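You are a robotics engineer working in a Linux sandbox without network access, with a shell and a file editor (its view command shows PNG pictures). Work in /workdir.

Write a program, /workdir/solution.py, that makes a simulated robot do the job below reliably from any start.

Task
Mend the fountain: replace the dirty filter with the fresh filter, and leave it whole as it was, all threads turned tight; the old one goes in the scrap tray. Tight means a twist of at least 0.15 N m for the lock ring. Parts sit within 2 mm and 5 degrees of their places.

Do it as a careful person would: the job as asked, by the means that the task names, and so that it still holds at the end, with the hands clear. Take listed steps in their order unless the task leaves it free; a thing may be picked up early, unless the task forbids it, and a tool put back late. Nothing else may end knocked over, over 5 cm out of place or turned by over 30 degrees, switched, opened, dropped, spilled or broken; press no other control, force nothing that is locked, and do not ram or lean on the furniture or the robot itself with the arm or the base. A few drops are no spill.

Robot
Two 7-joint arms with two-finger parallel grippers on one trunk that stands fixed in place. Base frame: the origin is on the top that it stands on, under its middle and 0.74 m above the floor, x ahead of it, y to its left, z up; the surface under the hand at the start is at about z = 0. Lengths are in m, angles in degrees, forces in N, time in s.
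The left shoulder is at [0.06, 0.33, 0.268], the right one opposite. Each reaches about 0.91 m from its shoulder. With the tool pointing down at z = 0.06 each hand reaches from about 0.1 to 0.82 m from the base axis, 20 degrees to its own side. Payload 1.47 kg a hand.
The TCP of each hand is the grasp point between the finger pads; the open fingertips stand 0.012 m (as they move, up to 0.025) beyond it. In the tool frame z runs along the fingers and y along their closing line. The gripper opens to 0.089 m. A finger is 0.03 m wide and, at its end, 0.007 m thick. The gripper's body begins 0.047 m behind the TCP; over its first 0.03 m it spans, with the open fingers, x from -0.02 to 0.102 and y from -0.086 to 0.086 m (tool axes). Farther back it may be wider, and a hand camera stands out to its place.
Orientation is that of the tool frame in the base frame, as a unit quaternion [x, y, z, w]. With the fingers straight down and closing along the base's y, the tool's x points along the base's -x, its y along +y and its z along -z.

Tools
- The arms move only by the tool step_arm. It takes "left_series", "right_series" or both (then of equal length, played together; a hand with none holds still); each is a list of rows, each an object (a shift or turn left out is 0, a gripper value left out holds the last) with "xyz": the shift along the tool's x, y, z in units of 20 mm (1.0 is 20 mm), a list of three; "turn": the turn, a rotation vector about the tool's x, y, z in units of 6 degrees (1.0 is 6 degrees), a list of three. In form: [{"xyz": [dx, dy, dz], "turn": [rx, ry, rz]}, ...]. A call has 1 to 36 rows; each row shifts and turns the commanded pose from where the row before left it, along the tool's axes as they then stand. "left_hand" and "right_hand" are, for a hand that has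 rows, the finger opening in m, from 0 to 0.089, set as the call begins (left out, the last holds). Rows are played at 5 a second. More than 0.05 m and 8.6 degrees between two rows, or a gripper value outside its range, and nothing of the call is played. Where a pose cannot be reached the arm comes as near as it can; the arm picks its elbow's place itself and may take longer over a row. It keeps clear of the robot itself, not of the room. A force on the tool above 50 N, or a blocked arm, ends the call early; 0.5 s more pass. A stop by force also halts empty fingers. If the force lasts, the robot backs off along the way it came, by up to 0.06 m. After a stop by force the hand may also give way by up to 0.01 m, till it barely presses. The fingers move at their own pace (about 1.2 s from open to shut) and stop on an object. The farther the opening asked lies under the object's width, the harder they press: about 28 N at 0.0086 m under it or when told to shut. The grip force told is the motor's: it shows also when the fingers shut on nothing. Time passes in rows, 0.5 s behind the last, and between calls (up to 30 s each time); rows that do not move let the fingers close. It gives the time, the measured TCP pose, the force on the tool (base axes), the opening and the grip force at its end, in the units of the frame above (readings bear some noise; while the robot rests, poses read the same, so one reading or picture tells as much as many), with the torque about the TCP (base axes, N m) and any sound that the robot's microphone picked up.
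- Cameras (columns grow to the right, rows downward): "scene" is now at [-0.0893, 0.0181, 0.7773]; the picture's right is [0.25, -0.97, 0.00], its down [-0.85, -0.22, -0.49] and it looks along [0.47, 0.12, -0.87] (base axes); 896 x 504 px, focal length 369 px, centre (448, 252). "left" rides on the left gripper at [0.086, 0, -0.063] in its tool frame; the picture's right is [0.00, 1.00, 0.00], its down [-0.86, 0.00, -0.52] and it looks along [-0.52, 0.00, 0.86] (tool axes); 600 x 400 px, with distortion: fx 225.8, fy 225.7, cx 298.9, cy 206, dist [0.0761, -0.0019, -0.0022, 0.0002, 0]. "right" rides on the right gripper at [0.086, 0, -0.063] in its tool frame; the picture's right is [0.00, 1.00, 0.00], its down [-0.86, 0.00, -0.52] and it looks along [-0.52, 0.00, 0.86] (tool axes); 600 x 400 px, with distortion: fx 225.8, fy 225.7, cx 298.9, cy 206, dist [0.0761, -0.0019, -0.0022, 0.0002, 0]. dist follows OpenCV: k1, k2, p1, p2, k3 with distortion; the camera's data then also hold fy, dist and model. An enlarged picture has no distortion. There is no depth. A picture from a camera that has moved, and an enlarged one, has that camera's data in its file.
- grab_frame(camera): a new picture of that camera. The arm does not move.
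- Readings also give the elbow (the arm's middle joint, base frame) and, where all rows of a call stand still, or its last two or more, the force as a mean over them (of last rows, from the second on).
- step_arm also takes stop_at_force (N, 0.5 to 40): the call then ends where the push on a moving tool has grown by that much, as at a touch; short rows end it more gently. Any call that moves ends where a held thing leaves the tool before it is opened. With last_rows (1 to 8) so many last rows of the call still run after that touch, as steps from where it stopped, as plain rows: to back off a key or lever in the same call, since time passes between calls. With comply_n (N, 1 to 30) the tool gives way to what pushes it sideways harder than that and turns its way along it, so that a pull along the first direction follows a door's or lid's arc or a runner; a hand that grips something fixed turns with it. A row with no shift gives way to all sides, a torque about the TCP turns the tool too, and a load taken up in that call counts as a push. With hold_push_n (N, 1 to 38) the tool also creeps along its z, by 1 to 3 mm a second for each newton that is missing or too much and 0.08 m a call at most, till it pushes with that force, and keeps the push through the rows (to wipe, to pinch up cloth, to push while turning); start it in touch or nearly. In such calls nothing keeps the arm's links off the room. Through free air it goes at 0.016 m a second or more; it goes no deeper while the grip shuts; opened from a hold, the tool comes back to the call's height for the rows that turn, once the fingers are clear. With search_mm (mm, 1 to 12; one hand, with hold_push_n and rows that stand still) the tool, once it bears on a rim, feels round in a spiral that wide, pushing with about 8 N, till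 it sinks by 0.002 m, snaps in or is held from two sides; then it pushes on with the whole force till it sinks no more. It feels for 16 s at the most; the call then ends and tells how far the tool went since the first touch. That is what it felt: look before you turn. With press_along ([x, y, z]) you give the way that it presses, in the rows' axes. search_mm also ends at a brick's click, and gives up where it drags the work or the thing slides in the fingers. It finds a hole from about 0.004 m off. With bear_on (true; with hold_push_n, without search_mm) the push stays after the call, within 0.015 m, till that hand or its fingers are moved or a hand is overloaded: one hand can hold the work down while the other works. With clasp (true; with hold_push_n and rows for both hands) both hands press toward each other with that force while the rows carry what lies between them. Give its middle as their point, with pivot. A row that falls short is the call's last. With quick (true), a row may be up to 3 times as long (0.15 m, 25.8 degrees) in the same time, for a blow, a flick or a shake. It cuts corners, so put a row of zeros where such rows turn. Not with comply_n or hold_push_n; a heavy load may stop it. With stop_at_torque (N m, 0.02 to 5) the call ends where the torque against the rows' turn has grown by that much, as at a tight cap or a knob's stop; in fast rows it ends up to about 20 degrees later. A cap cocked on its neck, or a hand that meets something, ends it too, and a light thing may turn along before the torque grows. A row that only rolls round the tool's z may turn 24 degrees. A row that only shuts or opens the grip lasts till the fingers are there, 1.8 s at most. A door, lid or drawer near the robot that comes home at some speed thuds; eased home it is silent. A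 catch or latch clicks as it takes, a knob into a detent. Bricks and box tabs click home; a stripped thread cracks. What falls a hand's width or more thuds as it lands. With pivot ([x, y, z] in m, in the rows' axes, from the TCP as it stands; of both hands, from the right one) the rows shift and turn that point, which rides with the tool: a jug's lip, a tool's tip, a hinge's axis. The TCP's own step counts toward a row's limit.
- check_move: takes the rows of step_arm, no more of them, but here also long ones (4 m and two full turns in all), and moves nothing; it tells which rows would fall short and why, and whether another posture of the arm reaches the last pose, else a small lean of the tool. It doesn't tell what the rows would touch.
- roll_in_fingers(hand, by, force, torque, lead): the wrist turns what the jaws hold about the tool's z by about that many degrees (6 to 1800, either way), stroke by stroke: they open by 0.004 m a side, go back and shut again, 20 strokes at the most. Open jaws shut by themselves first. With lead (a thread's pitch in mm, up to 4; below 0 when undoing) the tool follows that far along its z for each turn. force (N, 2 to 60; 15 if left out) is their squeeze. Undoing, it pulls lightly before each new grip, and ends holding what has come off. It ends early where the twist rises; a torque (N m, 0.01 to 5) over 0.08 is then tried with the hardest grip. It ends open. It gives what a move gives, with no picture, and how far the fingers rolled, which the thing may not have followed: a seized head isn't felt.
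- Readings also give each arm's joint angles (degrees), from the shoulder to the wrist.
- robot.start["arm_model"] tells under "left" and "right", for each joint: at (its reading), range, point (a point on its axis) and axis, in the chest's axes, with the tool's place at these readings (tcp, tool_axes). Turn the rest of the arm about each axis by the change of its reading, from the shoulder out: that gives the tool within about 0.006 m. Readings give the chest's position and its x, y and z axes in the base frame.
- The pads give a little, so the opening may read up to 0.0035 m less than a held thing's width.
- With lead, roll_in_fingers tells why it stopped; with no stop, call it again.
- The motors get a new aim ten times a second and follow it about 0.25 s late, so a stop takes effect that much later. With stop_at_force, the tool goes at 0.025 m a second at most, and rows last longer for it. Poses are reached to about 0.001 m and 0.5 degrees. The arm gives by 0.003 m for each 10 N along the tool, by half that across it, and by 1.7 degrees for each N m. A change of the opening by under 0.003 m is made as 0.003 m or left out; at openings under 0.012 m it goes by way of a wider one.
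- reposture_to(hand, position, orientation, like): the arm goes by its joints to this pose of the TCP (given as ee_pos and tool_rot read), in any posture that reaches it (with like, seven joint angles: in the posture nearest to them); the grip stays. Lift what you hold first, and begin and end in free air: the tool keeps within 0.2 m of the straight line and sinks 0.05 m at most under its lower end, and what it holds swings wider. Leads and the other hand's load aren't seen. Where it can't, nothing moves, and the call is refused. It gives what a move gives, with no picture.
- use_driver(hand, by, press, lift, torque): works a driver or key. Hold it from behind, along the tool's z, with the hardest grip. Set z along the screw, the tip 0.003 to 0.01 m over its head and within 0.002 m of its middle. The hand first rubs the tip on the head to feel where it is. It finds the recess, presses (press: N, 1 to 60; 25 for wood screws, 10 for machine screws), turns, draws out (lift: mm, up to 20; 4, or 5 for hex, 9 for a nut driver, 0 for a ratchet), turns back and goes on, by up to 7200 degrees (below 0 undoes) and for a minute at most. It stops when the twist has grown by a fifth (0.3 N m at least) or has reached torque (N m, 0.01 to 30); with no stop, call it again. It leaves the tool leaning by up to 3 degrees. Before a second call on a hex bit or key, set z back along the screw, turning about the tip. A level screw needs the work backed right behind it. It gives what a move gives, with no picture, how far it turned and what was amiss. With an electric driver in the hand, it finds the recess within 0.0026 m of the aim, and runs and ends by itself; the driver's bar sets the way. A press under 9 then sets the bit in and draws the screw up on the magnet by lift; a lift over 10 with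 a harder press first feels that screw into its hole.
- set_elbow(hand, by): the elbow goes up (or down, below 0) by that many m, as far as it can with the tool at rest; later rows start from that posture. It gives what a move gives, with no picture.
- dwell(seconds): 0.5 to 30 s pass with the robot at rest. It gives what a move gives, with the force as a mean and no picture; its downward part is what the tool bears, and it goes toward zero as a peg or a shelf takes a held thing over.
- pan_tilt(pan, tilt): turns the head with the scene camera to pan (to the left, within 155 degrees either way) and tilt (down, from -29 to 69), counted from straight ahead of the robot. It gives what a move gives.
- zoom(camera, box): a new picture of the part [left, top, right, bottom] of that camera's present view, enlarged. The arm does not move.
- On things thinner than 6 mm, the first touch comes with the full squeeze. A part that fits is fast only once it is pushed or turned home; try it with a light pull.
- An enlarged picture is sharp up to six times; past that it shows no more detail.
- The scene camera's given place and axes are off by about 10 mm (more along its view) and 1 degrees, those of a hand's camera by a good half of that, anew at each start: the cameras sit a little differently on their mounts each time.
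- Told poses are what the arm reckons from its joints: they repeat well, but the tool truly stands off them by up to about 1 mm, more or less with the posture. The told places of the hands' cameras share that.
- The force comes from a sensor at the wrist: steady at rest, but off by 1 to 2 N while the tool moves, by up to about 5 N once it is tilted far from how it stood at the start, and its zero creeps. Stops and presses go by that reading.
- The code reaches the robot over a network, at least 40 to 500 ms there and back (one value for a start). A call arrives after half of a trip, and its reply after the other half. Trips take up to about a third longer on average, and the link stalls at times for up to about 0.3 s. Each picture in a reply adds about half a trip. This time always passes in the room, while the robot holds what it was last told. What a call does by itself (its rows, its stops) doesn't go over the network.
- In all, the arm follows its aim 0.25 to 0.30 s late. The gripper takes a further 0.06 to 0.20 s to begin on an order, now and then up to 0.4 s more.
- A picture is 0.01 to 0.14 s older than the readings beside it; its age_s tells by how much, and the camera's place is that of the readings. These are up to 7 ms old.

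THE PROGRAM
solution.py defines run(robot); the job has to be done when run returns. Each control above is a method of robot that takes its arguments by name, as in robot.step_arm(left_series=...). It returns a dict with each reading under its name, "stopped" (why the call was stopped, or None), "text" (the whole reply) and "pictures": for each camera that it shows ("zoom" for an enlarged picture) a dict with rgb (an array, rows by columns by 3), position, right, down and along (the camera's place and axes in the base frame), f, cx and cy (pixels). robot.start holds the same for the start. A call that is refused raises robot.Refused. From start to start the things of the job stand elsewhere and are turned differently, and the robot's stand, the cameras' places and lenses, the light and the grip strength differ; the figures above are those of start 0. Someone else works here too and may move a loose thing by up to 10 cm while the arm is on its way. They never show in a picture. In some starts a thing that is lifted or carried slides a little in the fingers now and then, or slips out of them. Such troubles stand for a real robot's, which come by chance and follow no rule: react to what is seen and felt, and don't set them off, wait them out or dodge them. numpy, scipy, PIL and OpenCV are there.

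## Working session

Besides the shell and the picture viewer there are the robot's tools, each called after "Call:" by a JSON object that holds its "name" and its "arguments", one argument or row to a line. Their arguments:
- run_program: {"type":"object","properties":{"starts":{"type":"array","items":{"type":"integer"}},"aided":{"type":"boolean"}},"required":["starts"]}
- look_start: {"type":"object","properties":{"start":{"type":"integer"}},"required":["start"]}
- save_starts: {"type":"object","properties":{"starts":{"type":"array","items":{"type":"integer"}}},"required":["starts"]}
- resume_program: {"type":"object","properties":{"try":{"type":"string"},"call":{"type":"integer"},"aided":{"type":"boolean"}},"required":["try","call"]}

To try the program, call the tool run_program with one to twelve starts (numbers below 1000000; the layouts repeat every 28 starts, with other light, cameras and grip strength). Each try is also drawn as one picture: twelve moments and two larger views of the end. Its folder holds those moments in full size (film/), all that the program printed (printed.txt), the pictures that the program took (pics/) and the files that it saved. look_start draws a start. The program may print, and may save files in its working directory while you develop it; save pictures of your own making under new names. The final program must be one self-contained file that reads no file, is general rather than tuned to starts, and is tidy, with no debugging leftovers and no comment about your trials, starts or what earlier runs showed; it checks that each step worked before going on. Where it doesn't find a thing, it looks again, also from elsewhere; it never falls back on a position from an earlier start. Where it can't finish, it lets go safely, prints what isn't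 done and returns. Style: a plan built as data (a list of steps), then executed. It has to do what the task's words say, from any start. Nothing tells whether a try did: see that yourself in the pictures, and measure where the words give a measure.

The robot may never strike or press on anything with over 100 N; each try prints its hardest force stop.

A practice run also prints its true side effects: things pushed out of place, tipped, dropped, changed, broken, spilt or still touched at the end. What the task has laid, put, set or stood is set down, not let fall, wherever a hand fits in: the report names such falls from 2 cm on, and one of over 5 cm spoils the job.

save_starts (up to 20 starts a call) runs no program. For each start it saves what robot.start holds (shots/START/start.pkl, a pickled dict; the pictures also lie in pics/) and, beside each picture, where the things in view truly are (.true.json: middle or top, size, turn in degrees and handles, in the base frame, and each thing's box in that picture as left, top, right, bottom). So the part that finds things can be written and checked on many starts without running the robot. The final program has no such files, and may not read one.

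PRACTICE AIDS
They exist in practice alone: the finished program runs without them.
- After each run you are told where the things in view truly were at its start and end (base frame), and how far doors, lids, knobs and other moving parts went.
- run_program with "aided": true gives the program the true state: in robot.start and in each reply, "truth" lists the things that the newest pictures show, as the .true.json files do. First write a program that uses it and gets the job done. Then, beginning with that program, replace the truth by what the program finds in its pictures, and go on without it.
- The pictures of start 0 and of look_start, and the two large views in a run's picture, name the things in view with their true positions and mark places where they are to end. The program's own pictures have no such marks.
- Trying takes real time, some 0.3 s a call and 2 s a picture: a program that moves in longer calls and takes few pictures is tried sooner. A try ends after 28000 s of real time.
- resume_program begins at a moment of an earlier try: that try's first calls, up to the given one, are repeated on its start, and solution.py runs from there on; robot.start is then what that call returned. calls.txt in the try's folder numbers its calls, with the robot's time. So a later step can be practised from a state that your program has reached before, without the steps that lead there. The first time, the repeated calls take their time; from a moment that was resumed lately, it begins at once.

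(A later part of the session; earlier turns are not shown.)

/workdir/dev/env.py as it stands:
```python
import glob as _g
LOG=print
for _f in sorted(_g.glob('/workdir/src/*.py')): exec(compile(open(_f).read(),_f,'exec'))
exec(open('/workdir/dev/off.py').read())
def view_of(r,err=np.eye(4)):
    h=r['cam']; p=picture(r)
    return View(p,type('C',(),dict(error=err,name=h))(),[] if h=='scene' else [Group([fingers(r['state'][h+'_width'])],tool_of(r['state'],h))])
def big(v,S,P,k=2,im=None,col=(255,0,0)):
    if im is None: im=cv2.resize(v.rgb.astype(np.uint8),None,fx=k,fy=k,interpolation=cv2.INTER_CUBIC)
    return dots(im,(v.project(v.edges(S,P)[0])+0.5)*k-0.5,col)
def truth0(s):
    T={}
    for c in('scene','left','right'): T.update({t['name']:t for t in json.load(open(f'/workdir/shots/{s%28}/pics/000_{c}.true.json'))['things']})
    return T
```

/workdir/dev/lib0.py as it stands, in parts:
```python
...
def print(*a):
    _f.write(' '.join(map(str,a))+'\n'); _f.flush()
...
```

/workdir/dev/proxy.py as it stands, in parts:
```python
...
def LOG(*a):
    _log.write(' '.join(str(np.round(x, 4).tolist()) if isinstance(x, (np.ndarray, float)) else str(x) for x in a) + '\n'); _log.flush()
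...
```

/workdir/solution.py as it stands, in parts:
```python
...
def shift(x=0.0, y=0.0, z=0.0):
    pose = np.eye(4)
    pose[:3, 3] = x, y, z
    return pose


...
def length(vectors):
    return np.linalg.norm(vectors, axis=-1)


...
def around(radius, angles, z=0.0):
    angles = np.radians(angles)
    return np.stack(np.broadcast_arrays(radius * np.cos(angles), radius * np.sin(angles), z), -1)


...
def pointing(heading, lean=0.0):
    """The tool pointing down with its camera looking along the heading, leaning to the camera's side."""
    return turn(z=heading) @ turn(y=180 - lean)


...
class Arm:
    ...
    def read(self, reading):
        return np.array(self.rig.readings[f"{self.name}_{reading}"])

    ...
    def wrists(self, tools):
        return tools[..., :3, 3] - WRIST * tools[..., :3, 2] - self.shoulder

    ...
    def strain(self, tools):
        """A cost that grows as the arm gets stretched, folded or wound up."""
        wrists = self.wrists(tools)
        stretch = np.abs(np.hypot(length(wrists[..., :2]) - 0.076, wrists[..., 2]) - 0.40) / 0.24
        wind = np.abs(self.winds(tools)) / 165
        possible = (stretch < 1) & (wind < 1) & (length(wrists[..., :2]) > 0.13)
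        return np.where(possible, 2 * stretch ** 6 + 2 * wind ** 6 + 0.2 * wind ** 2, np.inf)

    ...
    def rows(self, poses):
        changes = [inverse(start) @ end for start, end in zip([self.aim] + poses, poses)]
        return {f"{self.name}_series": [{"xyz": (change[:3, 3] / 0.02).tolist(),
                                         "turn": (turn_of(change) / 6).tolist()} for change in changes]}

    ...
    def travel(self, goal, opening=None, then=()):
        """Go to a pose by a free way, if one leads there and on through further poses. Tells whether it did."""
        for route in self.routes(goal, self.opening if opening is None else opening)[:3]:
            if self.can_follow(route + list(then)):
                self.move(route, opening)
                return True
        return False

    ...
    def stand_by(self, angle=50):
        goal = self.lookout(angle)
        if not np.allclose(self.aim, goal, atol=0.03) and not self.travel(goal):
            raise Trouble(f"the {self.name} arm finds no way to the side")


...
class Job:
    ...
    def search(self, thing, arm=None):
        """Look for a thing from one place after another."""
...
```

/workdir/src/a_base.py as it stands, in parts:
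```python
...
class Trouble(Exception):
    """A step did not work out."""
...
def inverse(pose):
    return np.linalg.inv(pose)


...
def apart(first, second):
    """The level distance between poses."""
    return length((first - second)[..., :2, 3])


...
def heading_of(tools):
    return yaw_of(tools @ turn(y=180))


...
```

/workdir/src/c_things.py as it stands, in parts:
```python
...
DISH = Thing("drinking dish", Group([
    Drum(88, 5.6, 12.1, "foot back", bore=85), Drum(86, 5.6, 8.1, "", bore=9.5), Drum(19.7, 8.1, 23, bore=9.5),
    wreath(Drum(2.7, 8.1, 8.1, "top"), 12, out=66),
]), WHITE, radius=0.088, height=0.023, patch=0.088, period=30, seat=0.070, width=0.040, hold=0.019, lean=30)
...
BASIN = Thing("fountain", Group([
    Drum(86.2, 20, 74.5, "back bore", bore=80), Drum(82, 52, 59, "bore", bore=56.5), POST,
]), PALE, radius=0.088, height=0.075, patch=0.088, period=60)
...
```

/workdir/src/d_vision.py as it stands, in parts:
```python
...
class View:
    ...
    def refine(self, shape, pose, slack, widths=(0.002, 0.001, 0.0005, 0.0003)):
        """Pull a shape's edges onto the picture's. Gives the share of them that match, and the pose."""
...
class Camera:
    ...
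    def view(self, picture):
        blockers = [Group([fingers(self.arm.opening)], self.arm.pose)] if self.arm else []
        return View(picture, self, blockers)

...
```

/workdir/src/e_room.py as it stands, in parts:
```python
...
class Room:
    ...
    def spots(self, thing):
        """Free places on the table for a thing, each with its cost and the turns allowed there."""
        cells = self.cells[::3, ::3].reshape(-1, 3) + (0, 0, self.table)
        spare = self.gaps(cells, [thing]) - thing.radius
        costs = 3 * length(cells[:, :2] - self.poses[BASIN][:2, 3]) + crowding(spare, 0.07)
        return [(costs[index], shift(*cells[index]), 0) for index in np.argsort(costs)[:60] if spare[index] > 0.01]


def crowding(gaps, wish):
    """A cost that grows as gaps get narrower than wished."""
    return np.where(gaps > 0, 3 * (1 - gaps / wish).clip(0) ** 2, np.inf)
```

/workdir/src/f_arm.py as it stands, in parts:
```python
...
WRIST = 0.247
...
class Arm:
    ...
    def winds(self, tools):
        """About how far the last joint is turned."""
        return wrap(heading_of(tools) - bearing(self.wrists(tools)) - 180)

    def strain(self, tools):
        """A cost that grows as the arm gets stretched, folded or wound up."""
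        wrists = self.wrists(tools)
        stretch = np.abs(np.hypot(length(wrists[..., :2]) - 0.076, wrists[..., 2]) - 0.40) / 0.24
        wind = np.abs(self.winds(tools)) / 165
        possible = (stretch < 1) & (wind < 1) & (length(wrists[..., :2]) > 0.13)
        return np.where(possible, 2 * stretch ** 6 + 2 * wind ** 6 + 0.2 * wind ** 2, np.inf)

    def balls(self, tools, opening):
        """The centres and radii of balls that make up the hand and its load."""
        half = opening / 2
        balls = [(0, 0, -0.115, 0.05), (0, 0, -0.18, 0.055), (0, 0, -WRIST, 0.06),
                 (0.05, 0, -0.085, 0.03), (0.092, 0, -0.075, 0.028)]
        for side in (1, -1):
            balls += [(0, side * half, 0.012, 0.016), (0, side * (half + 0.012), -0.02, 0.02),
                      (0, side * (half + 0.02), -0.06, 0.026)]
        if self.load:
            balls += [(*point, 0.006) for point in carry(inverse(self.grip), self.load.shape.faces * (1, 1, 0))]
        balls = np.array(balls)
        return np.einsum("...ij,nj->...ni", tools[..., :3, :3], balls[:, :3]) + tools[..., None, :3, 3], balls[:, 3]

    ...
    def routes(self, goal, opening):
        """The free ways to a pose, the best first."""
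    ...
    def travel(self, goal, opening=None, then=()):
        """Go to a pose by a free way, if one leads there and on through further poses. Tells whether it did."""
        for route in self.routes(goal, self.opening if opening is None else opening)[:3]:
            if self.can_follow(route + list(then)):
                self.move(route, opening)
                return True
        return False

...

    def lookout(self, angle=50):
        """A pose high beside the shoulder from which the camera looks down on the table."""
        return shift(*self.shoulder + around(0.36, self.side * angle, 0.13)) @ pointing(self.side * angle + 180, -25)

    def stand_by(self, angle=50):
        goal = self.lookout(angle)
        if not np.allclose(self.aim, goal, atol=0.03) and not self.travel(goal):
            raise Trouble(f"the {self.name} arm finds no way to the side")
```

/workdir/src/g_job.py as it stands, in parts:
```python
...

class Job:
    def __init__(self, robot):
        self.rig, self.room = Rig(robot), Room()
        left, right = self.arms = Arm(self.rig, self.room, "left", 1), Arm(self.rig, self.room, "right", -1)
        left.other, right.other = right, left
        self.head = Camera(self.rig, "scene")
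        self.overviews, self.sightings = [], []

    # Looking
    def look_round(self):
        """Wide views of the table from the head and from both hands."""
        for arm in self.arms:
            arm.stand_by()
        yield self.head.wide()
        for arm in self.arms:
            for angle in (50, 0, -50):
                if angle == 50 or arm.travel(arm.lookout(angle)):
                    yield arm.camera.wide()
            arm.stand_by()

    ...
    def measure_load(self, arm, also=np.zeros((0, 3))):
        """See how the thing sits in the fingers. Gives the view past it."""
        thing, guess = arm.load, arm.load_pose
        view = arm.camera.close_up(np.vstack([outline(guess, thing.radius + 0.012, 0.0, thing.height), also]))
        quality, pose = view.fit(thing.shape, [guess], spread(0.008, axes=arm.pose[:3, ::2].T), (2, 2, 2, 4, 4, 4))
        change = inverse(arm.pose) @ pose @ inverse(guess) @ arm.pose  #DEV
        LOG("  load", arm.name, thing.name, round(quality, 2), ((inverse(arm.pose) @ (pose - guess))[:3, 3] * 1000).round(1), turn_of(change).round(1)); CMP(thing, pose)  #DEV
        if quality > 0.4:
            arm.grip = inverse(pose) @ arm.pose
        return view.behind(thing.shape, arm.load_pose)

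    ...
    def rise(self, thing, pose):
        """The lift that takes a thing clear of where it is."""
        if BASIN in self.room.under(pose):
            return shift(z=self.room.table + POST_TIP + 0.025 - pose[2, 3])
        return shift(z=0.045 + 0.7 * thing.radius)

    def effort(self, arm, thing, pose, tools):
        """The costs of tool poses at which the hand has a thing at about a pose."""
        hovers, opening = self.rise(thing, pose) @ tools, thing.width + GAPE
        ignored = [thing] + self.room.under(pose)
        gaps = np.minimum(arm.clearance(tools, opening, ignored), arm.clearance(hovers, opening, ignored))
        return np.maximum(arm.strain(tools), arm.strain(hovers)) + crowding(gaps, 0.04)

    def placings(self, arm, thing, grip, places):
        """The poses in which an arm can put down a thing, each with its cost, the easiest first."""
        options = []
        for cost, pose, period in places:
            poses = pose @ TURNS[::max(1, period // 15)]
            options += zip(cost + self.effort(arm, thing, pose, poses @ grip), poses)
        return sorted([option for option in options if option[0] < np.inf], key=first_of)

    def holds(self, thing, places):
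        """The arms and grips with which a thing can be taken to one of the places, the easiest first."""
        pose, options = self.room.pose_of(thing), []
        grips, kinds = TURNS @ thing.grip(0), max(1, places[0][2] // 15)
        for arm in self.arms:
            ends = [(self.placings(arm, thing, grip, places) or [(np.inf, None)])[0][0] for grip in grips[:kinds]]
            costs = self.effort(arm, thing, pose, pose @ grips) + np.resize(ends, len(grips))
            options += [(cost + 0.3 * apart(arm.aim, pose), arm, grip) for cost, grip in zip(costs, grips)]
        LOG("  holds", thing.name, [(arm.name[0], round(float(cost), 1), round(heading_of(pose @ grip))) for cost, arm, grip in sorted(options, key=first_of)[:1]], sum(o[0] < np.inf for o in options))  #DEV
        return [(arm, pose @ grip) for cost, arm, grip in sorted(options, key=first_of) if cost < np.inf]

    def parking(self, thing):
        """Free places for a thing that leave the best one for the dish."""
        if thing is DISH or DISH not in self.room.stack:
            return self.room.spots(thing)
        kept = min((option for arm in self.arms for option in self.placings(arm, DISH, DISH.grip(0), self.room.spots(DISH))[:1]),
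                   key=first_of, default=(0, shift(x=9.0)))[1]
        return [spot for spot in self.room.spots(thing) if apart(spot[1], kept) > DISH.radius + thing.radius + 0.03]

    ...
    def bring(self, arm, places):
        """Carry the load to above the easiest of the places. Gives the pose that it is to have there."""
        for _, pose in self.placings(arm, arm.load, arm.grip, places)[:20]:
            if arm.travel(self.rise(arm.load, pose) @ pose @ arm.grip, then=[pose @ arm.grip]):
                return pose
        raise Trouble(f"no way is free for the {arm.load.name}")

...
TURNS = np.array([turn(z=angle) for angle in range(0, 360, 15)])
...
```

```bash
        for attempt in range(6):
            touched = arm.feel(shift(z=min(rest - arm.load_pose[2, 3], -0.001)) @ arm.aim, beyond=0.005)
            LOG("  lowered", touched, ((arm.load_pose - pose)[:3, 3] * 1000).round(1), arm.read("contact_force"))  #DEV
            if arm.load_pose[2, 3] < rest + 0.0025:
                break
            arm.play([arm.aim] * 5, hold_push_n=6, search_mm=4, press_along=(-arm.aim[2, :3]).tolist())
        else:
            raise Trouble(f"the {thing.name} does not go down the post")
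        self.let_go(arm)
        self.room.stack[thing] = shift(z=rest - pose[2, 3]) @ seat
        self.measure_on_post(arm, thing)

    def tighten(self, thing):
        self.room.stack[thing] = shift(z=thing.seat + 0.006)
        arm, tool = self.reach_for(thing, self.seat(thing))
        self.seize(arm, thing, shift(z=0.0055) @ tool)
        arm.load = None
        for _ in range(6):
            reply = arm.call("roll_in_fingers", hand=arm.name, by=720, lead=PITCH, torque=TWIST)
            LOG("  rolled", reply["stopped"], reply.get("fingers rolled"), ((arm.pose - tool)[:3, 3] * 1000).round(1))  #DEV
            if reply["stopped"]:
                break
        arm.set_fingers(thing.width + GAPE)
        arm.move([self.rise(thing, self.room.pose_of(thing)) @ arm.aim], pace=0.012)
        self.measure_on_post(arm, thing)

    def press_home(self, thing):
        arm, tool = self.reach_for(thing, self.seat(thing))
        top = shift(z=self.room.pose_of(thing)[2, 3] + thing.height + SHUT_TIP - tool[2, 3]) @ tool
        arm.set_fingers(0.0)
        arm.settle(shift(z=0.01) @ top)
        arm.feel(top, beyond=0.004)
        for force in (20, 30, 38):
            arm.play([arm.aim] * 8, hold_push_n=force)
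            LOG("  pressed", force, self.rig.heard, ((arm.pose - top)[:3, 3] * 1000).round(1), arm.read("contact_force"))  #DEV
            if "snap" in self.rig.heard:
                break
        arm.play(strides([arm.aim, shift(z=0.03) @ arm.aim], 0.006))
        arm.aim = arm.pose
        arm.set_fingers(0.06)
        self.measure_on_post(arm, thing)

    def withdraw(self):
        for arm in self.arms:
            arm.stand_by()


# ---------------------------------------------------------------- the plan

GAPE = 0.022
PITCH = 2
TWIST = 0.25
BASIN_FOOT = 0.06
DISH_FLOOR = 0.078
TURNS = np.array([turn(z=angle) for angle in range(0, 360, 15)])

PLAN = [
    ("survey the table", Job.survey),
    ("calibrate the cameras", Job.calibrate),
    ("find the scrap tray", Job.find, TRAY),
    ("find the fresh filter", Job.find, FRESH_FILTER),
    ("pull off the nozzle cap", Job.take_off, CAP),
    ("take off the petal ring", Job.take_off, PETALS),
    ("take off the flower stem", Job.take_off, STEM),
    ("unscrew the lock ring", Job.take_off, RING),
    ("take off the drinking dish", Job.take_off, DISH),
    ("put the dirty filter in the scrap tray", Job.scrap, DIRTY_FILTER),
    ("put in the fresh filter", Job.put_on, FRESH_FILTER),
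    ("put back the drinking dish", Job.put_on, DISH),
    ("put back the lock ring", Job.put_on, RING),
    ("tighten the lock ring", Job.tighten, RING),
    ("put back the flower stem", Job.put_on, STEM),
    ("put back the petal ring", Job.put_on, PETALS),
    ("put back the nozzle cap", Job.put_on, CAP),
    ("press the nozzle cap home", Job.press_home, CAP),
    ("take the hands clear", Job.withdraw),
]


def run(robot):
    job = Job(robot)
    for title, action, *things in PLAN:
        LOG(f"[{PROXY.n}] t={job.rig.readings['time']}", title)  #DEV
        try:
            action(job, *things)
        except Trouble as trouble:
            LOG("TROUBLE", trouble)  #DEV
            print(f"Not done: {title}: {trouble}")
            for arm in job.arms: arm.camera.wide()  #DEV
            return
EOF
cat >> dev/proxy.py <<'EOF'
def CMP(thing, pose):
    t = PROXY.truth.get({'fountain': 'fountain basin'}.get(thing.name, thing.name))
    if t is None or pose is None: return
    c = carry(pose, (0, 0, 0.08 if thing is BASIN else thing.height / 2))
    LOG('      vs truth', '' if t['n'] == PROXY.n else '(old)', ((c - t['centre']) * 1000).round(1), round(float(wrap(yaw_of(pose) - t['yaw'], thing.period))) if thing.period else '', 'tilt', t['tilt'], f'[{PROXY.n}]')
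EOF
cat > build.sh <<'EOF'
#!/bin/bash
# ./build.sh dev|final
cd /workdir
if [ "$1" = final ]; then cat src/*.py | grep -v '#DEV$' > solution.py; else cat src/*.py dev/proxy.py > solution.py; fi
python3 -m py_compile solution.py && wc -l solution.py
EOF
chmod +x build.sh; sed -i 's/from itertools import islice, product/from itertools import chain, islice, product/' src/a_base.py; ./build.sh dev; python3 -m pyflakes solution.py 2>&1 | head; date
```

```text
1252 solution.py
python3.13: No module named pyflakes
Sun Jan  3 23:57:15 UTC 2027
```

Call:
{"name": "run_program", "arguments": {
  "starts": [0],
  "aided": true
}}

```text
start 0: the program ran to its end; ended at 221 s after 188 calls; force stops 0; side effects: ff stem is still touched; picture: runs/013_start0/film.png
truly, at the start (base frame, m): fountain basin middle [0.281, 0.115, 0.08], turned -102.0 degrees; drinking dish middle [0.281, 0.115, 0.081], turned -102.0 degrees; fresh filter middle [0.337, -0.236, 0.011], turned -87.0 degrees; flower stem middle [0.281, 0.115, 0.122], turned -102.0 degrees; petal ring middle [0.281, 0.115, 0.144], turned -102.0 degrees; lock ring middle [0.281, 0.115, 0.1], turned -102.0 degrees; nozzle cap middle [0.281, 0.115, 0.16], turned -102.0 degrees; scrap top [0.316, 0.332, 0.004], turned -97.0 degrees; fountain leaflet middle [0.567, -0.002, 0.132], turned -92.0 degrees; scrap tray middle [0.316, 0.332, 0.011], turned -97.0 degrees
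truly, at the end (base frame, m): fountain basin middle [0.281, 0.115, 0.08], turned -102.0 degrees; drinking dish middle [0.281, 0.115, 0.081], turned -102.0 degrees; fresh filter middle [0.337, -0.236, 0.011], turned -87.0 degrees; flower stem middle [0.282, 0.115, 0.2], turned -102.0 degrees; petal ring middle [0.361, -0.079, 0.007], turned -90.0 degrees; lock ring middle [0.281, 0.115, 0.1], turned -102.0 degrees; nozzle cap middle [0.122, 0.1, 0.008], turned 0.0 degrees; scrap top [0.316, 0.332, 0.004], turned -97.0 degrees; scrap tray middle [0.316, 0.332, 0.011], turned -97.0 degrees; fountain leaflet middle [0.567, -0.002, 0.132], turned -92.0 degrees; clay flowerpot middle [0.422, 0.57, 0.052], turned -97.0 degrees
Not done: take off the flower stem: no way is free for the flower stem
```

```bash
cd /workdir; cut -c1-330 runs/013_start0/log.txt | awk '/check/{n++; if(n>14)next} {print}'
```

```text
[0] t=0.0 survey the table
  sight scene 0.82 [0.2853, 0.1116, -0.0139] 0.2
[18] t=46.7 calibrate the cameras
  sight left 0.8 [0.2809, 0.1161, -0.0034] 0.6
  sight left 0.85 [0.2791, 0.1121, -0.0058] 0.1
  sight left 0.84 [0.2832, 0.114, -0.006] 0.1
  sight left 0.75 [0.2812, 0.1145, -0.0002] 0.1
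  sight right 0.86 [0.2742, 0.1131, -0.0071] 0.3
  check right [0.2254, 0.135, 0.2367] -20 5 right hand would fall short: row 4, 5 (row 4: the arm would meet the other arm; short by 0.011 m and 19.0 degrees; another posture of the arm reaches the last pose)
  check right [0.2254, 0.135, 0.2367] -20 5 right hand would fall short: row 4, 5 (row 4: the arm would meet the other arm; short by 0.011 m and 19.0 degrees; another posture of the arm reaches the last pose)
  check right [0.2254, 0.135, 0.2367] -20 5 right hand would fall short: row 4, 5 (row 4: the arm would meet the other arm; short by 0.011 m and 19.0 degrees; another posture of the arm reaches the last pose)
  sight right 0.83 [0.2803, 0.1155, -0.0003] 0.2
  check right [0.2357, 0.1528, 0.2367] -40 7 right hand would fall short: row 6, 7 (row 6: the arm would meet the other arm; short by 0.01 m and 14.0 degrees; no clear posture reaches the last pose from here; it does with the tool turned by [10.0, 11.0, 0.0] degrees about the base axes)
  check right [0.2357, 0.1528, 0.2367] -40 7 right hand would fall short: row 6, 7 (row 6: the arm would meet the other arm; short by 0.01 m and 14.0 degrees; no clear posture reaches the last pose from here; it does with the tool turned by [10.0, 11.0, 0.0] degrees about the base axes)
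  check right [0.2357, 0.1528, 0.2367] -40 7 right hand would fall short: row 6, 7 (row 6: the arm would meet the other arm; short by 0.01 m and 14.0 degrees; no clear posture reaches the last pose from here; it does with the tool turned by [10.0, 11.0, 0.0] degrees about the base axes)
  sight right 0.87 [0.2805, 0.1154, 0.0003] 0.4
  sight right 0.86 [0.2819, 0.1149, 0.0003] 0.2
  calibrated [[-1.7, -2.6, -9.3, 0.1, -0.2, -0.0], [1.0, 4.7, -1.7, 0.4, 0.0, -0.1], [6.3, -0.0, -9.0, -0.0, -0.2, -0.2]] table 0.0003
      vs truth  [0.1, -0.2, 0.4] 0 tilt 0 [38]
[38] t=110.9 find the scrap tray
  find scrap tray 0.84
      vs truth  [3.4, -2.6, 0.3] 0 tilt 0 [38]
[38] t=110.9 find the fresh filter
  find fresh filter 0.76
      vs truth  [1.3, -0.3, 0.4] 7 tilt 0 [38]
[38] t=110.9 pull off the nozzle cap
  holds nozzle cap [('r', 0.6, -117)] 44
  fountain 0.82
      vs truth  [0.2, 0.0, 0.4] 0 tilt 0 [40]
  on post nozzle cap 0.91 True [0.0, 0.0, -0.2] 0.2
      vs truth  [0.3, 0.1, 0.3]  tilt 0 [40]
  helper 1.09 153 [-0.3159, -0.6326, -0.7071] [26.7, -12.5, -30.4, 148.2, 34.2, 70.9, -47.8]
  fountain 0.75
      vs truth  [0.2, 0.0, 0.5] 0 tilt 0 [45]
  on post nozzle cap 0.85 True [0.0, 0.0, -0.2] 0.1
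      vs truth  [0.3, 0.1, 0.3]  tilt 0 [45]
  seized 0.0241 [0.1, 0.1, 0.2] [-0.6, 0.7, -0.1]
  check right [0.0901, 0.1301, 0.0285] -120 5 right hand would fall short: row 3, 4, 5 (row 3: the arm would meet the other arm; short by 0.013 m and 0.0 degrees; another posture of the arm reaches the last pose)
  check right [0.0901, 0.1301, 0.0285] -120 5 right hand would fall short: row 4, 5 (row 4: the arm would meet the other arm; short by 0.164 m and 0.0 degrees; another posture of the arm reaches the last pose)
  check right [0.0901, 0.1301, 0.0285] -120 5 right hand would fall short: row 4, 5 (row 4: the arm would meet the other arm; short by 0.164 m and 0.0 degrees; another posture of the arm reaches the last pose)
  check right [0.1198, 0.1601, 0.0285] -15 6 right hand would fall short: row 3, 4, 5, 6 (row 3: the arm would meet the other arm; short by 0.015 m and 9.0 degrees; no clear posture reaches the last pose from here; it does with the tool turned by [-8.0, 13.0, 0.0] degrees about the base axes)
  check right [0.1198, 0.1601, 0.0285] -15 6 right hand would fall short: row 3, 4, 5, 6 (row 3: the arm would meet the other arm; short by 0.026 m and 15.0 degrees; another posture of the arm reaches the last pose)
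  check right [0.1198, 0.1601, 0.0285] -15 6 right hand would fall short: row 4, 5, 6 (row 4: the arm would meet the other arm; short by 0.05 m and 30.0 degrees; no clear posture reaches the last pose from here; it does with the tool turned by [-8.0, 13.0, 0.0] degrees about the base axes)
  check right [0.0902, 0.1601, 0.0285] -135 5 right hand would fall short: row 3, 4, 5 (row 3: the arm would meet the other arm; short by 0.054 m and 5.0 degrees; no clear posture reaches the last pose from here; it does with the tool turned by [11.0, 11.0, 0.0] degrees about the base axes)
  check right [0.0902, 0.1601, 0.0285] -135 5 right hand would fall short: row 3, 4, 5 (row 3: the arm would meet the other arm; short by 0.066 m and 7.0 degrees; no clear posture reaches the last pose from here; it does with the tool turned by [11.0, 11.0, 0.0] degrees about the base axes)
  load right nozzle cap 0.7 [1.8, 0.1, -1.4] [0.0, -0.8, 0.0]
      vs truth  [-1.0, 0.8, 1.5]  tilt 0 [55]
  set down True [0.5, 0.2, 1.6] [0.12, 0.1, 0.0003]
  measure nozzle cap 0.95 True
      vs truth  [-0.7, -0.3, 0.3]  tilt 0 [60]
[60] t=170.4 take off the petal ring
  holds petal ring [('r', 0.9, -117)] 44
  fountain 0.78
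      vs truth  [0.2, -0.0, 0.6] 0 tilt 0 [62]
  on post petal ring 0.73 True [-0.0, -0.1, -0.2] 0.4
      vs truth  [0.3, 0.0, 0.4] 0 tilt 0 [62]
  seized 0.0258 [-0.0, 0.1, 0.1] [0.2, 0.0, -0.1]
  load right petal ring 0.75 [-0.3, -0.3, 0.7] [-0.0, 0.2, -0.0]
      vs truth  [0.3, 0.1, 0.7] 0 tilt 0 [70]
  set down True [0.5, 0.5, -0.3] [0.36, -0.08, 0.0003]
  measure petal ring 0.87 True
      vs truth  [-0.3, -1.1, 0.2] 0 tilt 0 [75]
[75] t=199.2 take off the flower stem
  holds flower stem [('r', 1.2, -117)] 44
  fountain 0.73
      vs truth  [0.4, -0.0, 0.7] 0 tilt 0 [77]
  on post flower stem 0.79 True [0.1, -0.0, -0.4] 0.5
      vs truth  [0.5, -0.0, 0.3] 0 tilt 0 [77]
  seized 0.0221 [-0.0, -0.3, -0.5] [0.0, 0.1, 0.2]
TROUBLE no way is free for the flower stem
real 192 cpu 15
```

```bash
cd /workdir && cat > dev/probe_self.py <<'EOF'

import re
def run(robot):
    job=Job(robot); L,R=job.arms
    L.stand_by(); R.stand_by(); job.room.heights[:]=0; job.room.distances=None
    for rest in (50,90):
        L.stand_by(rest); LOG('rest',rest,L.read('elbow'),L.wrists(L.pose)+L.shoulder)
        for ang in (-80,-45):
          for rel in (0,90,180,-90):
            T=shift(*L.shoulder[:2])@shift(*around(0.30,ang,0.28))@pointing(ang+rel)
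            if R.strain(T)==np.inf or not R.travel(T,0.05): LOG('skip',ang,rel); continue
            for z in (0.03,0.15,0.25):
                rs=np.arange(0.30,0.05,-0.01)
                P=[shift(*L.shoulder[:2])@shift(*around(r,ang,z))@pointing(ang+rel) for r in rs]
                t=robot.check_move(**R.rows(P))['text']; m=re.search(r'\(row (\d+): ([^;]*)',t)
                LOG(' ang',ang,'cam rel (0=toward column)',rel,'z',z,'fails at r',round(rs[int(m[1])-1],2) if m else None,m[2][-14:] if m else '')
    L.stand_by()
    for ang in (0,50):
      for rel in (0,90,180):
        T=shift(*around(0.28,ang,0.28))@pointing(ang+rel)
        if R.strain(T)==np.inf or not R.travel(T,0.05): continue
        for z in (0.03,0.2):
            rs=np.arange(0.28,0.03,-0.01); P=[shift(*around(r,ang,z))@pointing(ang+rel) for r in rs]
            t=robot.check_move(**R.rows(P))['text']; m=re.search(r'\(row (\d+): ([^;]*)',t)
            LOG(' mast ang',ang,rel,'z',z,'fails at r',round(rs[int(m[1])-1],2) if m else None,m[2][-30:] if m else '')
    for rel,lean in ((180,0),(90,0),(180,30),(90,30),(40,30)):
        T=shift(*R.shoulder[:2])@shift(*around(0.36,0,0.28))@pointing(rel,lean)
        if not R.travel(T,0.05): continue
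        for z in (0.04,0.2):
            rs=np.arange(0.36,0.03,-0.01); P=[shift(*R.shoulder[:2])@shift(*around(r,0,z))@pointing(rel,lean) for r in rs]
            t=robot.check_move(**R.rows(P))['text']; m=re.search(r'\(row (\d+): ([^;]*)',t); k=int(m[1])-1 if m else -1; w=R.wrists(P[k])
            LOG(' own',rel,lean,'z',z,'fails at r',round(rs[k],2),'wrist',round(length(w[:2]),3),'span',round(np.hypot(length(w[:2])-.076,w[2]),3),m[2][-30:] if m else '')
EOF
cat src/*.py dev/probe_self.py dev/proxy.py > solution.py
```

```text
(no output)
```

Call:
{"name": "run_program", "arguments": {
  "starts": [0]
}}

```text
start 0: the program ran to its end; ended at 177 s after 134 calls; force stops 0; side effects: none; picture: runs/014_start0/film.png
truly, at the start (base frame, m): fountain basin middle [0.281, 0.115, 0.08], turned -102.0 degrees; drinking dish middle [0.281, 0.115, 0.081], turned -102.0 degrees; fresh filter middle [0.337, -0.236, 0.011], turned -87.0 degrees; flower stem middle [0.281, 0.115, 0.122], turned -102.0 degrees; petal ring middle [0.281, 0.115, 0.144], turned -102.0 degrees; lock ring middle [0.281, 0.115, 0.1], turned -102.0 degrees; nozzle cap middle [0.281, 0.115, 0.16], turned -102.0 degrees; scrap top [0.316, 0.332, 0.004], turned -97.0 degrees; fountain leaflet middle [0.567, -0.002, 0.132], turned -92.0 degrees; scrap tray middle [0.316, 0.332, 0.011], turned -97.0 degrees
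truly, at the end (base frame, m): fountain basin middle [0.281, 0.115, 0.08], turned -102.0 degrees; drinking dish middle [0.281, 0.115, 0.081], turned -102.0 degrees; fresh filter middle [0.337, -0.236, 0.011], turned -87.0 degrees; flower stem middle [0.281, 0.115, 0.122], turned -102.0 degrees; petal ring middle [0.281, 0.115, 0.144], turned -102.0 degrees; lock ring middle [0.281, 0.115, 0.1], turned -102.0 degrees; nozzle cap middle [0.281, 0.115, 0.16], turned -102.0 degrees; scrap top [0.316, 0.332, 0.004], turned -97.0 degrees; steel cat dish middle [0.543, -0.363, 0.021], turned -97.0 degrees; steel cat dish middle [0.267, -0.468, 0.021], turned -97.0 degrees; clay flowerpot middle [0.422, 0.57, 0.052], turned -97.0 degrees; fountain leaflet middle [0.567, -0.002, 0.132], turned -92.0 degrees
```

```bash
cd /workdir && sed 's/cam rel (0=toward column)//; s/fails at r/->/' runs/014_start0/log.txt | cut -c1-150
```

```text
rest 50 [-0.1111, 0.2888, 0.5081] [0.2247, 0.5254, 0.6211]
 ang -80  0 z 0.03 -> 0.17  the other arm
 ang -80  0 z 0.15 -> 0.23  the other arm
 ang -80  0 z 0.25 -> 0.24  the other arm
 ang -80  90 z 0.03 -> 0.3 e robot's body
 ang -80  90 z 0.15 -> 0.18  the other arm
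 ang -80  90 z 0.25 -> 0.21  the other arm
 ang -80  180 z 0.03 -> 0.17  the other arm
 ang -80  180 z 0.15 -> 0.19  the other arm
 ang -80  180 z 0.25 -> 0.19 e robot's body
 ang -80  -90 z 0.03 -> 0.17  the other arm
 ang -80  -90 z 0.15 -> 0.19  the other arm
 ang -80  -90 z 0.25 -> 0.21  the other arm
 ang -45  0 z 0.03 -> 0.17 e robot's body
 ang -45  0 z 0.15 -> 0.22  the other arm
 ang -45  0 z 0.25 -> 0.16  the other arm
 ang -45  90 z 0.03 -> 0.15  the other arm
 ang -45  90 z 0.15 -> 0.17  the other arm
 ang -45  90 z 0.25 -> 0.17  the other arm
 ang -45  180 z 0.03 -> 0.15  the other arm
 ang -45  180 z 0.15 -> 0.17  the other arm
 ang -45  180 z 0.25 -> 0.14  the other arm
 ang -45  -90 z 0.03 -> 0.15  the other arm
 ang -45  -90 z 0.15 -> 0.16  the other arm
 ang -45  -90 z 0.25 -> 0.17  the other arm
rest 90 [-0.105, 0.215, 0.4881] [0.058, 0.5859, 0.6215]
 ang -80  0 z 0.03 -> 0.18  the other arm
 ang -80  0 z 0.15 -> 0.2  the other arm
 ang -80  0 z 0.25 -> 0.26  the other arm
 ang -80  90 z 0.03 -> 0.3 e robot's body
 ang -80  90 z 0.15 -> 0.19  the other arm
 ang -80  90 z 0.25 -> 0.21  the other arm
 ang -80  180 z 0.03 -> 0.18  the other arm
 ang -80  180 z 0.15 -> 0.19  the other arm
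 ang -80  180 z 0.25 -> 0.21 e robot's body
 ang -80  -90 z 0.03 -> 0.19 e robot's body
 ang -80  -90 z 0.15 -> 0.2  the other arm
 ang -80  -90 z 0.25 -> 0.22  the other arm
 ang -45  0 z 0.03 -> 0.17  the other arm
 ang -45  0 z 0.15 -> 0.23  the other arm
 ang -45  0 z 0.25 -> 0.22  the other arm
 ang -45  90 z 0.03 -> 0.17  the other arm
 ang -45  90 z 0.15 -> 0.18  the other arm
 ang -45  90 z 0.25 -> 0.2  the other arm
 ang -45  180 z 0.03 -> 0.17  the other arm
 ang -45  180 z 0.15 -> 0.19  the other arm
 ang -45  180 z 0.25 -> 0.17  the other arm
 ang -45  -90 z 0.03 -> 0.17  the other arm
 ang -45  -90 z 0.15 -> 0.18  the other arm
 ang -45  -90 z 0.25 -> 0.2  the other arm
 mast ang 0 0 z 0.03 -> 0.12 rm would meet the robot's body
 mast ang 0 0 z 0.2 -> 0.07 rm would meet the robot's body
 mast ang 0 90 z 0.03 -> 0.1 rm would meet the robot's body
 mast ang 0 90 z 0.2 -> 0.05 rm would meet the robot's body
 mast ang 0 180 z 0.03 -> 0.06 rm would meet the robot's body
 mast ang 0 180 z 0.2 -> None 
 mast ang 50 0 z 0.03 -> 0.28 e arm would meet the other arm
 mast ang 50 0 z 0.2 -> 0.28 e arm would meet the other arm
 own 180 0 z 0.04 -> 0.18 wrist 0.18 span 0.106 rm would meet the robot's body
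 own 180 0 z 0.2 -> 0.13 wrist 0.13 span 0.187 rm would meet the robot's body
 own 90 0 z 0.04 -> 0.19 wrist 0.19 span 0.116 rm would meet the robot's body
 own 90 0 z 0.2 -> 0.13 wrist 0.13 span 0.187 rm would meet the robot's body
 own 180 30 z 0.04 -> 0.11 wrist 0.233 span 0.158 rm would meet the robot's body
 own 180 30 z 0.2 -> 0.08 wrist 0.203 span 0.194 rm would meet the robot's body
 own 90 30 z 0.04 -> 0.15 wrist 0.194 span 0.119 rm would meet the robot's body
 own 90 30 z 0.2 -> 0.12 wrist 0.172 span 0.175 rm would meet the robot's body
 own 40 30 z 0.04 -> 0.23 wrist 0.157 span 0.082 its end (1 is at the shoulder)
 own 40 30 z 0.2 -> 0.14 wrist 0.091 span 0.147 rm would meet the robot's body
real 131 cpu 1
```

```bash
cd /workdir && cat > dev/t9.py <<'EOF'
exec(open('dev/env.py').read())
for s in range(28):
    T=truth0(s); f=np.array(T['drinking dish']['centre'][:2]) if 'drinking dish' in T else None
    g=lambda n: np.array(T[n]['centre'][:2]) if n in T else None
    print(s,'F',f,'L%.2f R%.2f'%(length(f-(.06,.33)),length(f-(.06,-.33))),'fil',g('fresh filter'),'tray',g('scrap tray'))
EOF
python3 dev/t9.py
cat > dev/probe_self.py <<'EOF'

import re
def run(robot):
    job=Job(robot); L,R=job.arms
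    L.stand_by(); R.stand_by(); job.room.heights[:]=0; job.room.distances=None
    for rest,rr,zz in ((10,.36,.13),(20,.55,.05),(50,.55,.05),(90,.55,.05),(130,.55,.05)):
        R.stand_by(0)
        L.travel(shift(*L.shoulder + around(rr, rest, zz)) @ pointing(rest + 180, 0)); LOG('rest',rest,rr,L.read('elbow'),L.read('joint angles'))
        for ang,rel in ((-82,-120),(-30,180)):
            T=shift(*L.shoulder[:2])@shift(*around(0.26,ang,0.26))@pointing(ang+rel)
            if R.strain(T)==np.inf or not R.travel(T,0.05): LOG('skip',ang,rel); continue
            o=[]
            for z in (0.12,0.21):
                rs=np.arange(0.25,0.05,-0.01)
                P=[shift(*L.shoulder[:2])@shift(*around(r,ang,z))@pointing(ang+rel) for r in rs]
                t=robot.check_move(**R.rows(P))['text']; m=re.search(r'\(row (\d+): ([^;]*)',t)
                o+=[z,'->',round(rs[int(m[1])-1],2) if m else None,m[2][-9:] if m else '']
            LOG(' ang',ang,rel,*o)
EOF
cat src/*.py dev/probe_self.py dev/proxy.py > solution.py
```

```text
0 F [0.28 0.12] L0.31 R0.50 fil [ 0.34 -0.24] tray [0.32 0.33]
1 F [0.23 0.12] L0.27 R0.48 fil [ 0.21 -0.15] tray [0.21 0.41]
2 F [0.2  0.04] L0.32 R0.39 fil [ 0.25 -0.32] tray [0.35 0.25]
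3 F [0.2  0.16] L0.22 R0.51 fil [ 0.2  -0.08] tray [0.3  0.37]
4 F [ 0.27 -0.17] L0.54 R0.26 fil [ 0.24 -0.28] tray None
5 F [0.25 0.19] L0.23 R0.56 fil [ 0.2  -0.15] tray [0.36 0.41]
6 F [0.2  0.15] L0.23 R0.50 fil [ 0.24 -0.18] tray [0.31 0.37]
7 F [0.23 0.16] L0.24 R0.51 fil [ 0.2  -0.05] tray [0.26 0.55]
8 F [0.23 0.08] L0.30 R0.44 fil [ 0.18 -0.13] tray [0.34 0.32]
9 F [0.17 0.14] L0.22 R0.48 fil [ 0.31 -0.05] tray [0.2  0.39]
10 F [ 0.16 -0.6 ] L0.93 R0.29 fil [ 0.14 -0.66] tray None
11 F [0.26 0.15] L0.27 R0.52 fil [ 0.21 -0.19] tray [0.22 0.37]
12 F [ 0.2  -0.14] L0.49 R0.24 fil [ 0.26 -0.27] tray None
13 F [ 0.25 -0.28] L0.64 R0.20 fil [ 0.22 -0.34] tray None
14 F [0.2  0.17] L0.21 R0.51 fil [ 0.28 -0.14] tray [0.24 0.43]
15 F [0.28 0.12] L0.30 R0.50 fil [ 0.29 -0.19] tray [0.33 0.37]
16 F [0.31 0.2 ] L0.28 R0.59 fil [ 0.12 -0.14] tray [0.31 0.43]
17 F [0.19 0.13] L0.24 R0.47 fil [ 0.23 -0.12] tray [0.27 0.36]
18 F [0.2  0.09] L0.28 R0.44 fil [ 0.26 -0.12] tray [0.27 0.4 ]
19 F [0.23 0.08] L0.30 R0.44 fil [ 0.18 -0.22] tray [0.24 0.34]
20 F [0.25 0.26] L0.20 R0.62 fil [ 0.23 -0.06] tray [0.2  0.51]
21 F [ 0.28 -0.2 ] L0.57 R0.25 fil [ 0.25 -0.32] tray None
22 F [0.2  0.07] L0.30 R0.43 fil [ 0.2  -0.27] tray [0.27 0.34]
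23 F [0.32 0.25] L0.27 R0.63 fil [0.38 0.04] tray [0.27 0.51]
24 F [0.23 0.23] L0.19 R0.58 fil [ 0.14 -0.06] tray [0.37 0.45]
25 F [0.2  0.08] L0.29 R0.44 fil [ 0.26 -0.19] tray [0.33 0.35]
26 F [0.08 0.17] L0.16 R0.50 fil [ 0.16 -0.09] tray [0.3  0.38]
27 F [ 0.29 -0.2 ] L0.58 R0.26 fil [ 0.33 -0.37] tray [0.22 0.2 ]
```

Call:
{"name": "run_program", "arguments": {
  "starts": [0],
  "aided": true
}}

```text
start 0: the program ran to its end; ended at 111 s after 66 calls; force stops 0; side effects: none; picture: runs/015_start0/film.png
truly, at the start (base frame, m): fountain basin middle [0.281, 0.115, 0.08], turned -102.0 degrees; drinking dish middle [0.281, 0.115, 0.081], turned -102.0 degrees; fresh filter middle [0.337, -0.236, 0.011], turned -87.0 degrees; flower stem middle [0.281, 0.115, 0.122], turned -102.0 degrees; petal ring middle [0.281, 0.115, 0.144], turned -102.0 degrees; lock ring middle [0.281, 0.115, 0.1], turned -102.0 degrees; nozzle cap middle [0.281, 0.115, 0.16], turned -102.0 degrees; scrap top [0.316, 0.332, 0.004], turned -97.0 degrees; fountain leaflet middle [0.567, -0.002, 0.132], turned -92.0 degrees; scrap tray middle [0.316, 0.332, 0.011], turned -97.0 degrees
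truly, at the end (base frame, m): fountain basin middle [0.281, 0.115, 0.08], turned -102.0 degrees; drinking dish middle [0.281, 0.115, 0.081], turned -102.0 degrees; fresh filter middle [0.337, -0.236, 0.011], turned -87.0 degrees; flower stem middle [0.281, 0.115, 0.122], turned -102.0 degrees; petal ring middle [0.281, 0.115, 0.144], turned -102.0 degrees; lock ring middle [0.281, 0.115, 0.1], turned -102.0 degrees; nozzle cap middle [0.281, 0.115, 0.16], turned -102.0 degrees; scrap top [0.316, 0.332, 0.004], turned -97.0 degrees; scrap tray middle [0.316, 0.332, 0.011], turned -97.0 degrees; fountain leaflet middle [0.567, -0.002, 0.132], turned -92.0 degrees; clay flowerpot middle [0.422, 0.57, 0.052], turned -97.0 degrees
```

```bash
cd /workdir && cut -c1-150 runs/015_start0/log.txt
```

```text
rest 10 0.36 [0.002, 0.3399, 0.5602] [2.0, -21.4, -9.0, 109.9, -3.5, 91.4, 3.8]
 ang -82 -120 0.12 -> 0.17 other arm 0.21 -> 0.17 other arm
 ang -30 180 0.12 -> 0.13 other arm 0.21 -> 0.12 other arm
rest 20 0.55 [0.1842, 0.3582, 0.5371] [-5.6, 15.5, -17.6, 83.4, 4.8, 82.1, -2.9]
 ang -82 -120 0.12 -> 0.18 other arm 0.21 -> 0.18 other arm
 ang -30 180 0.12 -> 0.16 other arm 0.21 -> 0.17 other arm
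rest 50 0.55 [0.164, 0.4071, 0.5359] [-24.8, 16.5, -30.6, 83.8, 8.5, 82.1, -5.9]
 ang -82 -120 0.12 -> 0.18 other arm 0.21 -> 0.19 ot's body
 ang -30 180 0.12 -> 0.17 other arm 0.21 -> 0.18 other arm
rest 90 0.55 [0.109, 0.4568, 0.5329] [-52.5, 19.2, -46.7, 84.1, 14.4, 82.8, -9.1]
 ang -82 -120 0.12 -> 0.15 other arm 0.21 -> 0.17 other arm
 ang -30 180 0.12 -> 0.19 ot's body 0.21 -> 0.19 other arm
rest 130 0.55 [0.031, 0.4782, 0.5249] [-83.2, 24.3, -60.9, 83.4, 21.3, 84.7, -14.0]
 ang -82 -120 0.12 -> 0.11 other arm 0.21 -> 0.14 other arm
 ang -30 180 0.12 -> 0.17 other arm 0.21 -> 0.17 other arm
real 72 cpu 1
```

```bash
cd /workdir && cat > dev/ed.py <<'EOF'
def sub(f,a,b,n=1):
    p='/workdir/src/'+f; s=open(p).read()
    assert s.count(a)>=1,('missing',f,a[:60])
    assert n!=1 or s.count(a)==1,('many',f,a[:60])
    open(p,'w').write(s.replace(a,b))
def span(f,a,b,new):
    p='/workdir/src/'+f; s=open(p).read(); i=s.index(a); j=s.index(b,i+1) if b else len(s)
    open(p,'w').write(s[:i]+new+s[j:])
EOF
python3 - <<'EOF'
exec(open('/workdir/dev/ed.py').read())
span('f_arm.py','    def strain(','    def balls(','''    def strain(self, tools):
        """A cost that grows as the arm gets stretched, folded, wound up or close to the other arm's base."""
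        wrists = self.wrists(tools)
        out = length(wrists[..., :2])
        stretch = np.abs(np.hypot(out - 0.076, wrists[..., 2]) - 0.39) / 0.25
        wind = np.abs(self.winds(tools)) / 165
        nearest = np.min([apart(tools @ shift(*point), shift(*self.other.shoulder))
                          for point in ((0, 0, 0), (0, 0, -WRIST), (0.09, 0, -0.07))], 0)
        cost = 2 * stretch ** 6 + 2 * wind ** 6 + 0.2 * wind ** 2 + crowding(nearest - 0.13, 0.13)
        return np.where((stretch < 1) & (wind < 1) & (out > 0.14), cost, np.inf)

''')
sub('f_arm.py','opening)[:3]:','opening)[:2]:')
span('f_arm.py','    def lookout(',None,'''    def lookout(self, angle, out=0.36):
        """A pose high beside the shoulder from which the camera looks down on the table."""
        return shift(*self.shoulder + around(out, self.side * angle, 0.13)) @ pointing(self.side * angle + 180, -25)

    def stand_by(self):
        """Get out of the other arm's way, and turn the shoulder right away from a fountain that stands next to it."""
        cramped = BASIN in self.room.poses and apart(self.room.poses[BASIN], shift(*self.shoulder)) < 0.185
        goal = self.lookout(130, 0.55) if cramped else self.lookout(50)
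        if not np.allclose(self.aim, goal, atol=0.03) and not self.travel(goal):
            raise Trouble(f"the {self.name} arm finds no way to the side")
''')
sub('g_job.py','''                if angle == 50 or arm.travel(arm.lookout(angle)):''','''                if arm.travel(arm.lookout(angle)):''')
sub('f_arm.py','''        for route in self.routes(goal, self.opening''','''        if opening is None and np.allclose(self.aim, goal, atol=0.01):
            return True
        for route in self.routes(goal, self.opening''')
sub('f_arm.py','if not np.allclose(self.aim, goal, atol=0.03) and not self.travel(goal)','if not self.travel(goal)')
sub('g_job.py','''class Job:''','''def varied(options, count=10):
    """The cheapest of the options (cost, arm, tool pose, ...), leaving out those much like a cheaper one."""
    chosen = []
    for cost, arm, tool, *rest in sorted(options, key=first_of):
        if cost == np.inf or len(chosen) == count:
            break
        if not any(arm is other and apart(tool, like) < 0.05 and length((tool - like)[:3, 1]) < 0.4
                   for other, like, *_ in chosen):
            chosen.append((arm, tool, *rest))
    return chosen


class Job:''')
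span('g_job.py','    def placings(','    def holds(','''    def placings(self, arm, thing, grip, places):
        """The ways to put down a thing, as cost, arm, tool pose and thing's pose."""
        for cost, pose, period in places:
            poses = pose @ TURNS[::max(1, period // 15)]
            yield from zip(cost + self.effort(arm, thing, pose, poses @ grip), repeat(arm), poses @ grip, poses)

''')
sub('g_job.py','ends = [(self.placings(arm, thing, grip, places) or [(np.inf, None)])[0][0] for grip in grips[:kinds]]','ends = [min(map(first_of, self.placings(arm, thing, grip, places))) for grip in grips[:kinds]]')
sub('g_job.py','options += [(cost + 0.3 * apart(arm.aim, pose), arm, grip) for cost, grip in zip(costs, grips)]','options += zip(costs + apart(arm.aim, pose), repeat(arm), pose @ grips)')
sub('g_job.py','heading_of(pose @ grip))) for cost','heading_of(grip))) for cost')
sub('g_job.py','return [(arm, pose @ grip) for cost, arm, grip in sorted(options, key=first_of) if cost < np.inf]','return varied(options)')
sub('g_job.py','self.room.spots(DISH))[:1]),','self.room.spots(DISH))),')
sub('g_job.py','default=(0, shift(x=9.0)))[1]','default=(0, shift(x=9.0)))[-1]')
sub('g_job.py','''        for _, pose in self.placings(arm, arm.load, arm.grip, places)[:20]:
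            if arm.travel(self.rise(arm.load, pose) @ pose @ arm.grip, then=[pose @ arm.grip]):''','''        for _, tool, pose in varied(self.placings(arm, arm.load, arm.grip, places)):
            if arm.travel(self.rise(arm.load, pose) @ tool, then=[tool]):''')
sub('a_base.py','islice, product','islice, product, repeat')
sub('g_job.py','''        change = inverse(arm.pose) @ pose @ inverse(guess) @ arm.pose  #DEV
        LOG("  load", arm.name, thing.name, round(quality, 2),''','''        steady = view.refine(thing.shape, guess, (0.2, 0.2, 0.2, 0.5, 0.5, 2), widths=(0.0005, 0.0003))
        qs = round(quality, 2), round(steady[0], 2)  #DEV
        if steady[0] > quality - 0.1:
            quality, pose = steady
        change = inverse(arm.pose) @ pose @ inverse(guess) @ arm.pose  #DEV
        LOG("  load", arm.name, thing.name, qs,''')
sub('e_room.py','np.argsort(costs)[:60]','np.argsort(costs)[:90]')
EOF
cat > dev/show.sh <<'EOF'
#!/bin/bash
# compact log: joins truth lines
for d in "$@"; do echo "=== $d"; python3 - "$d" <<'PY'
import sys,re
t=open(sys.argv[1]+'/log.txt').read()
t=re.sub(r'\n\s+vs truth\s*',' || ',t).replace(' tilt 0 ',' ').replace(', ',',').replace('hand would fall short','')
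print('\n'.join(l[:210] for l in t.split('\n')))
PY
done
EOF
chmod +x dev/show.sh; ./build.sh dev
```

```text
1273 solution.py
```

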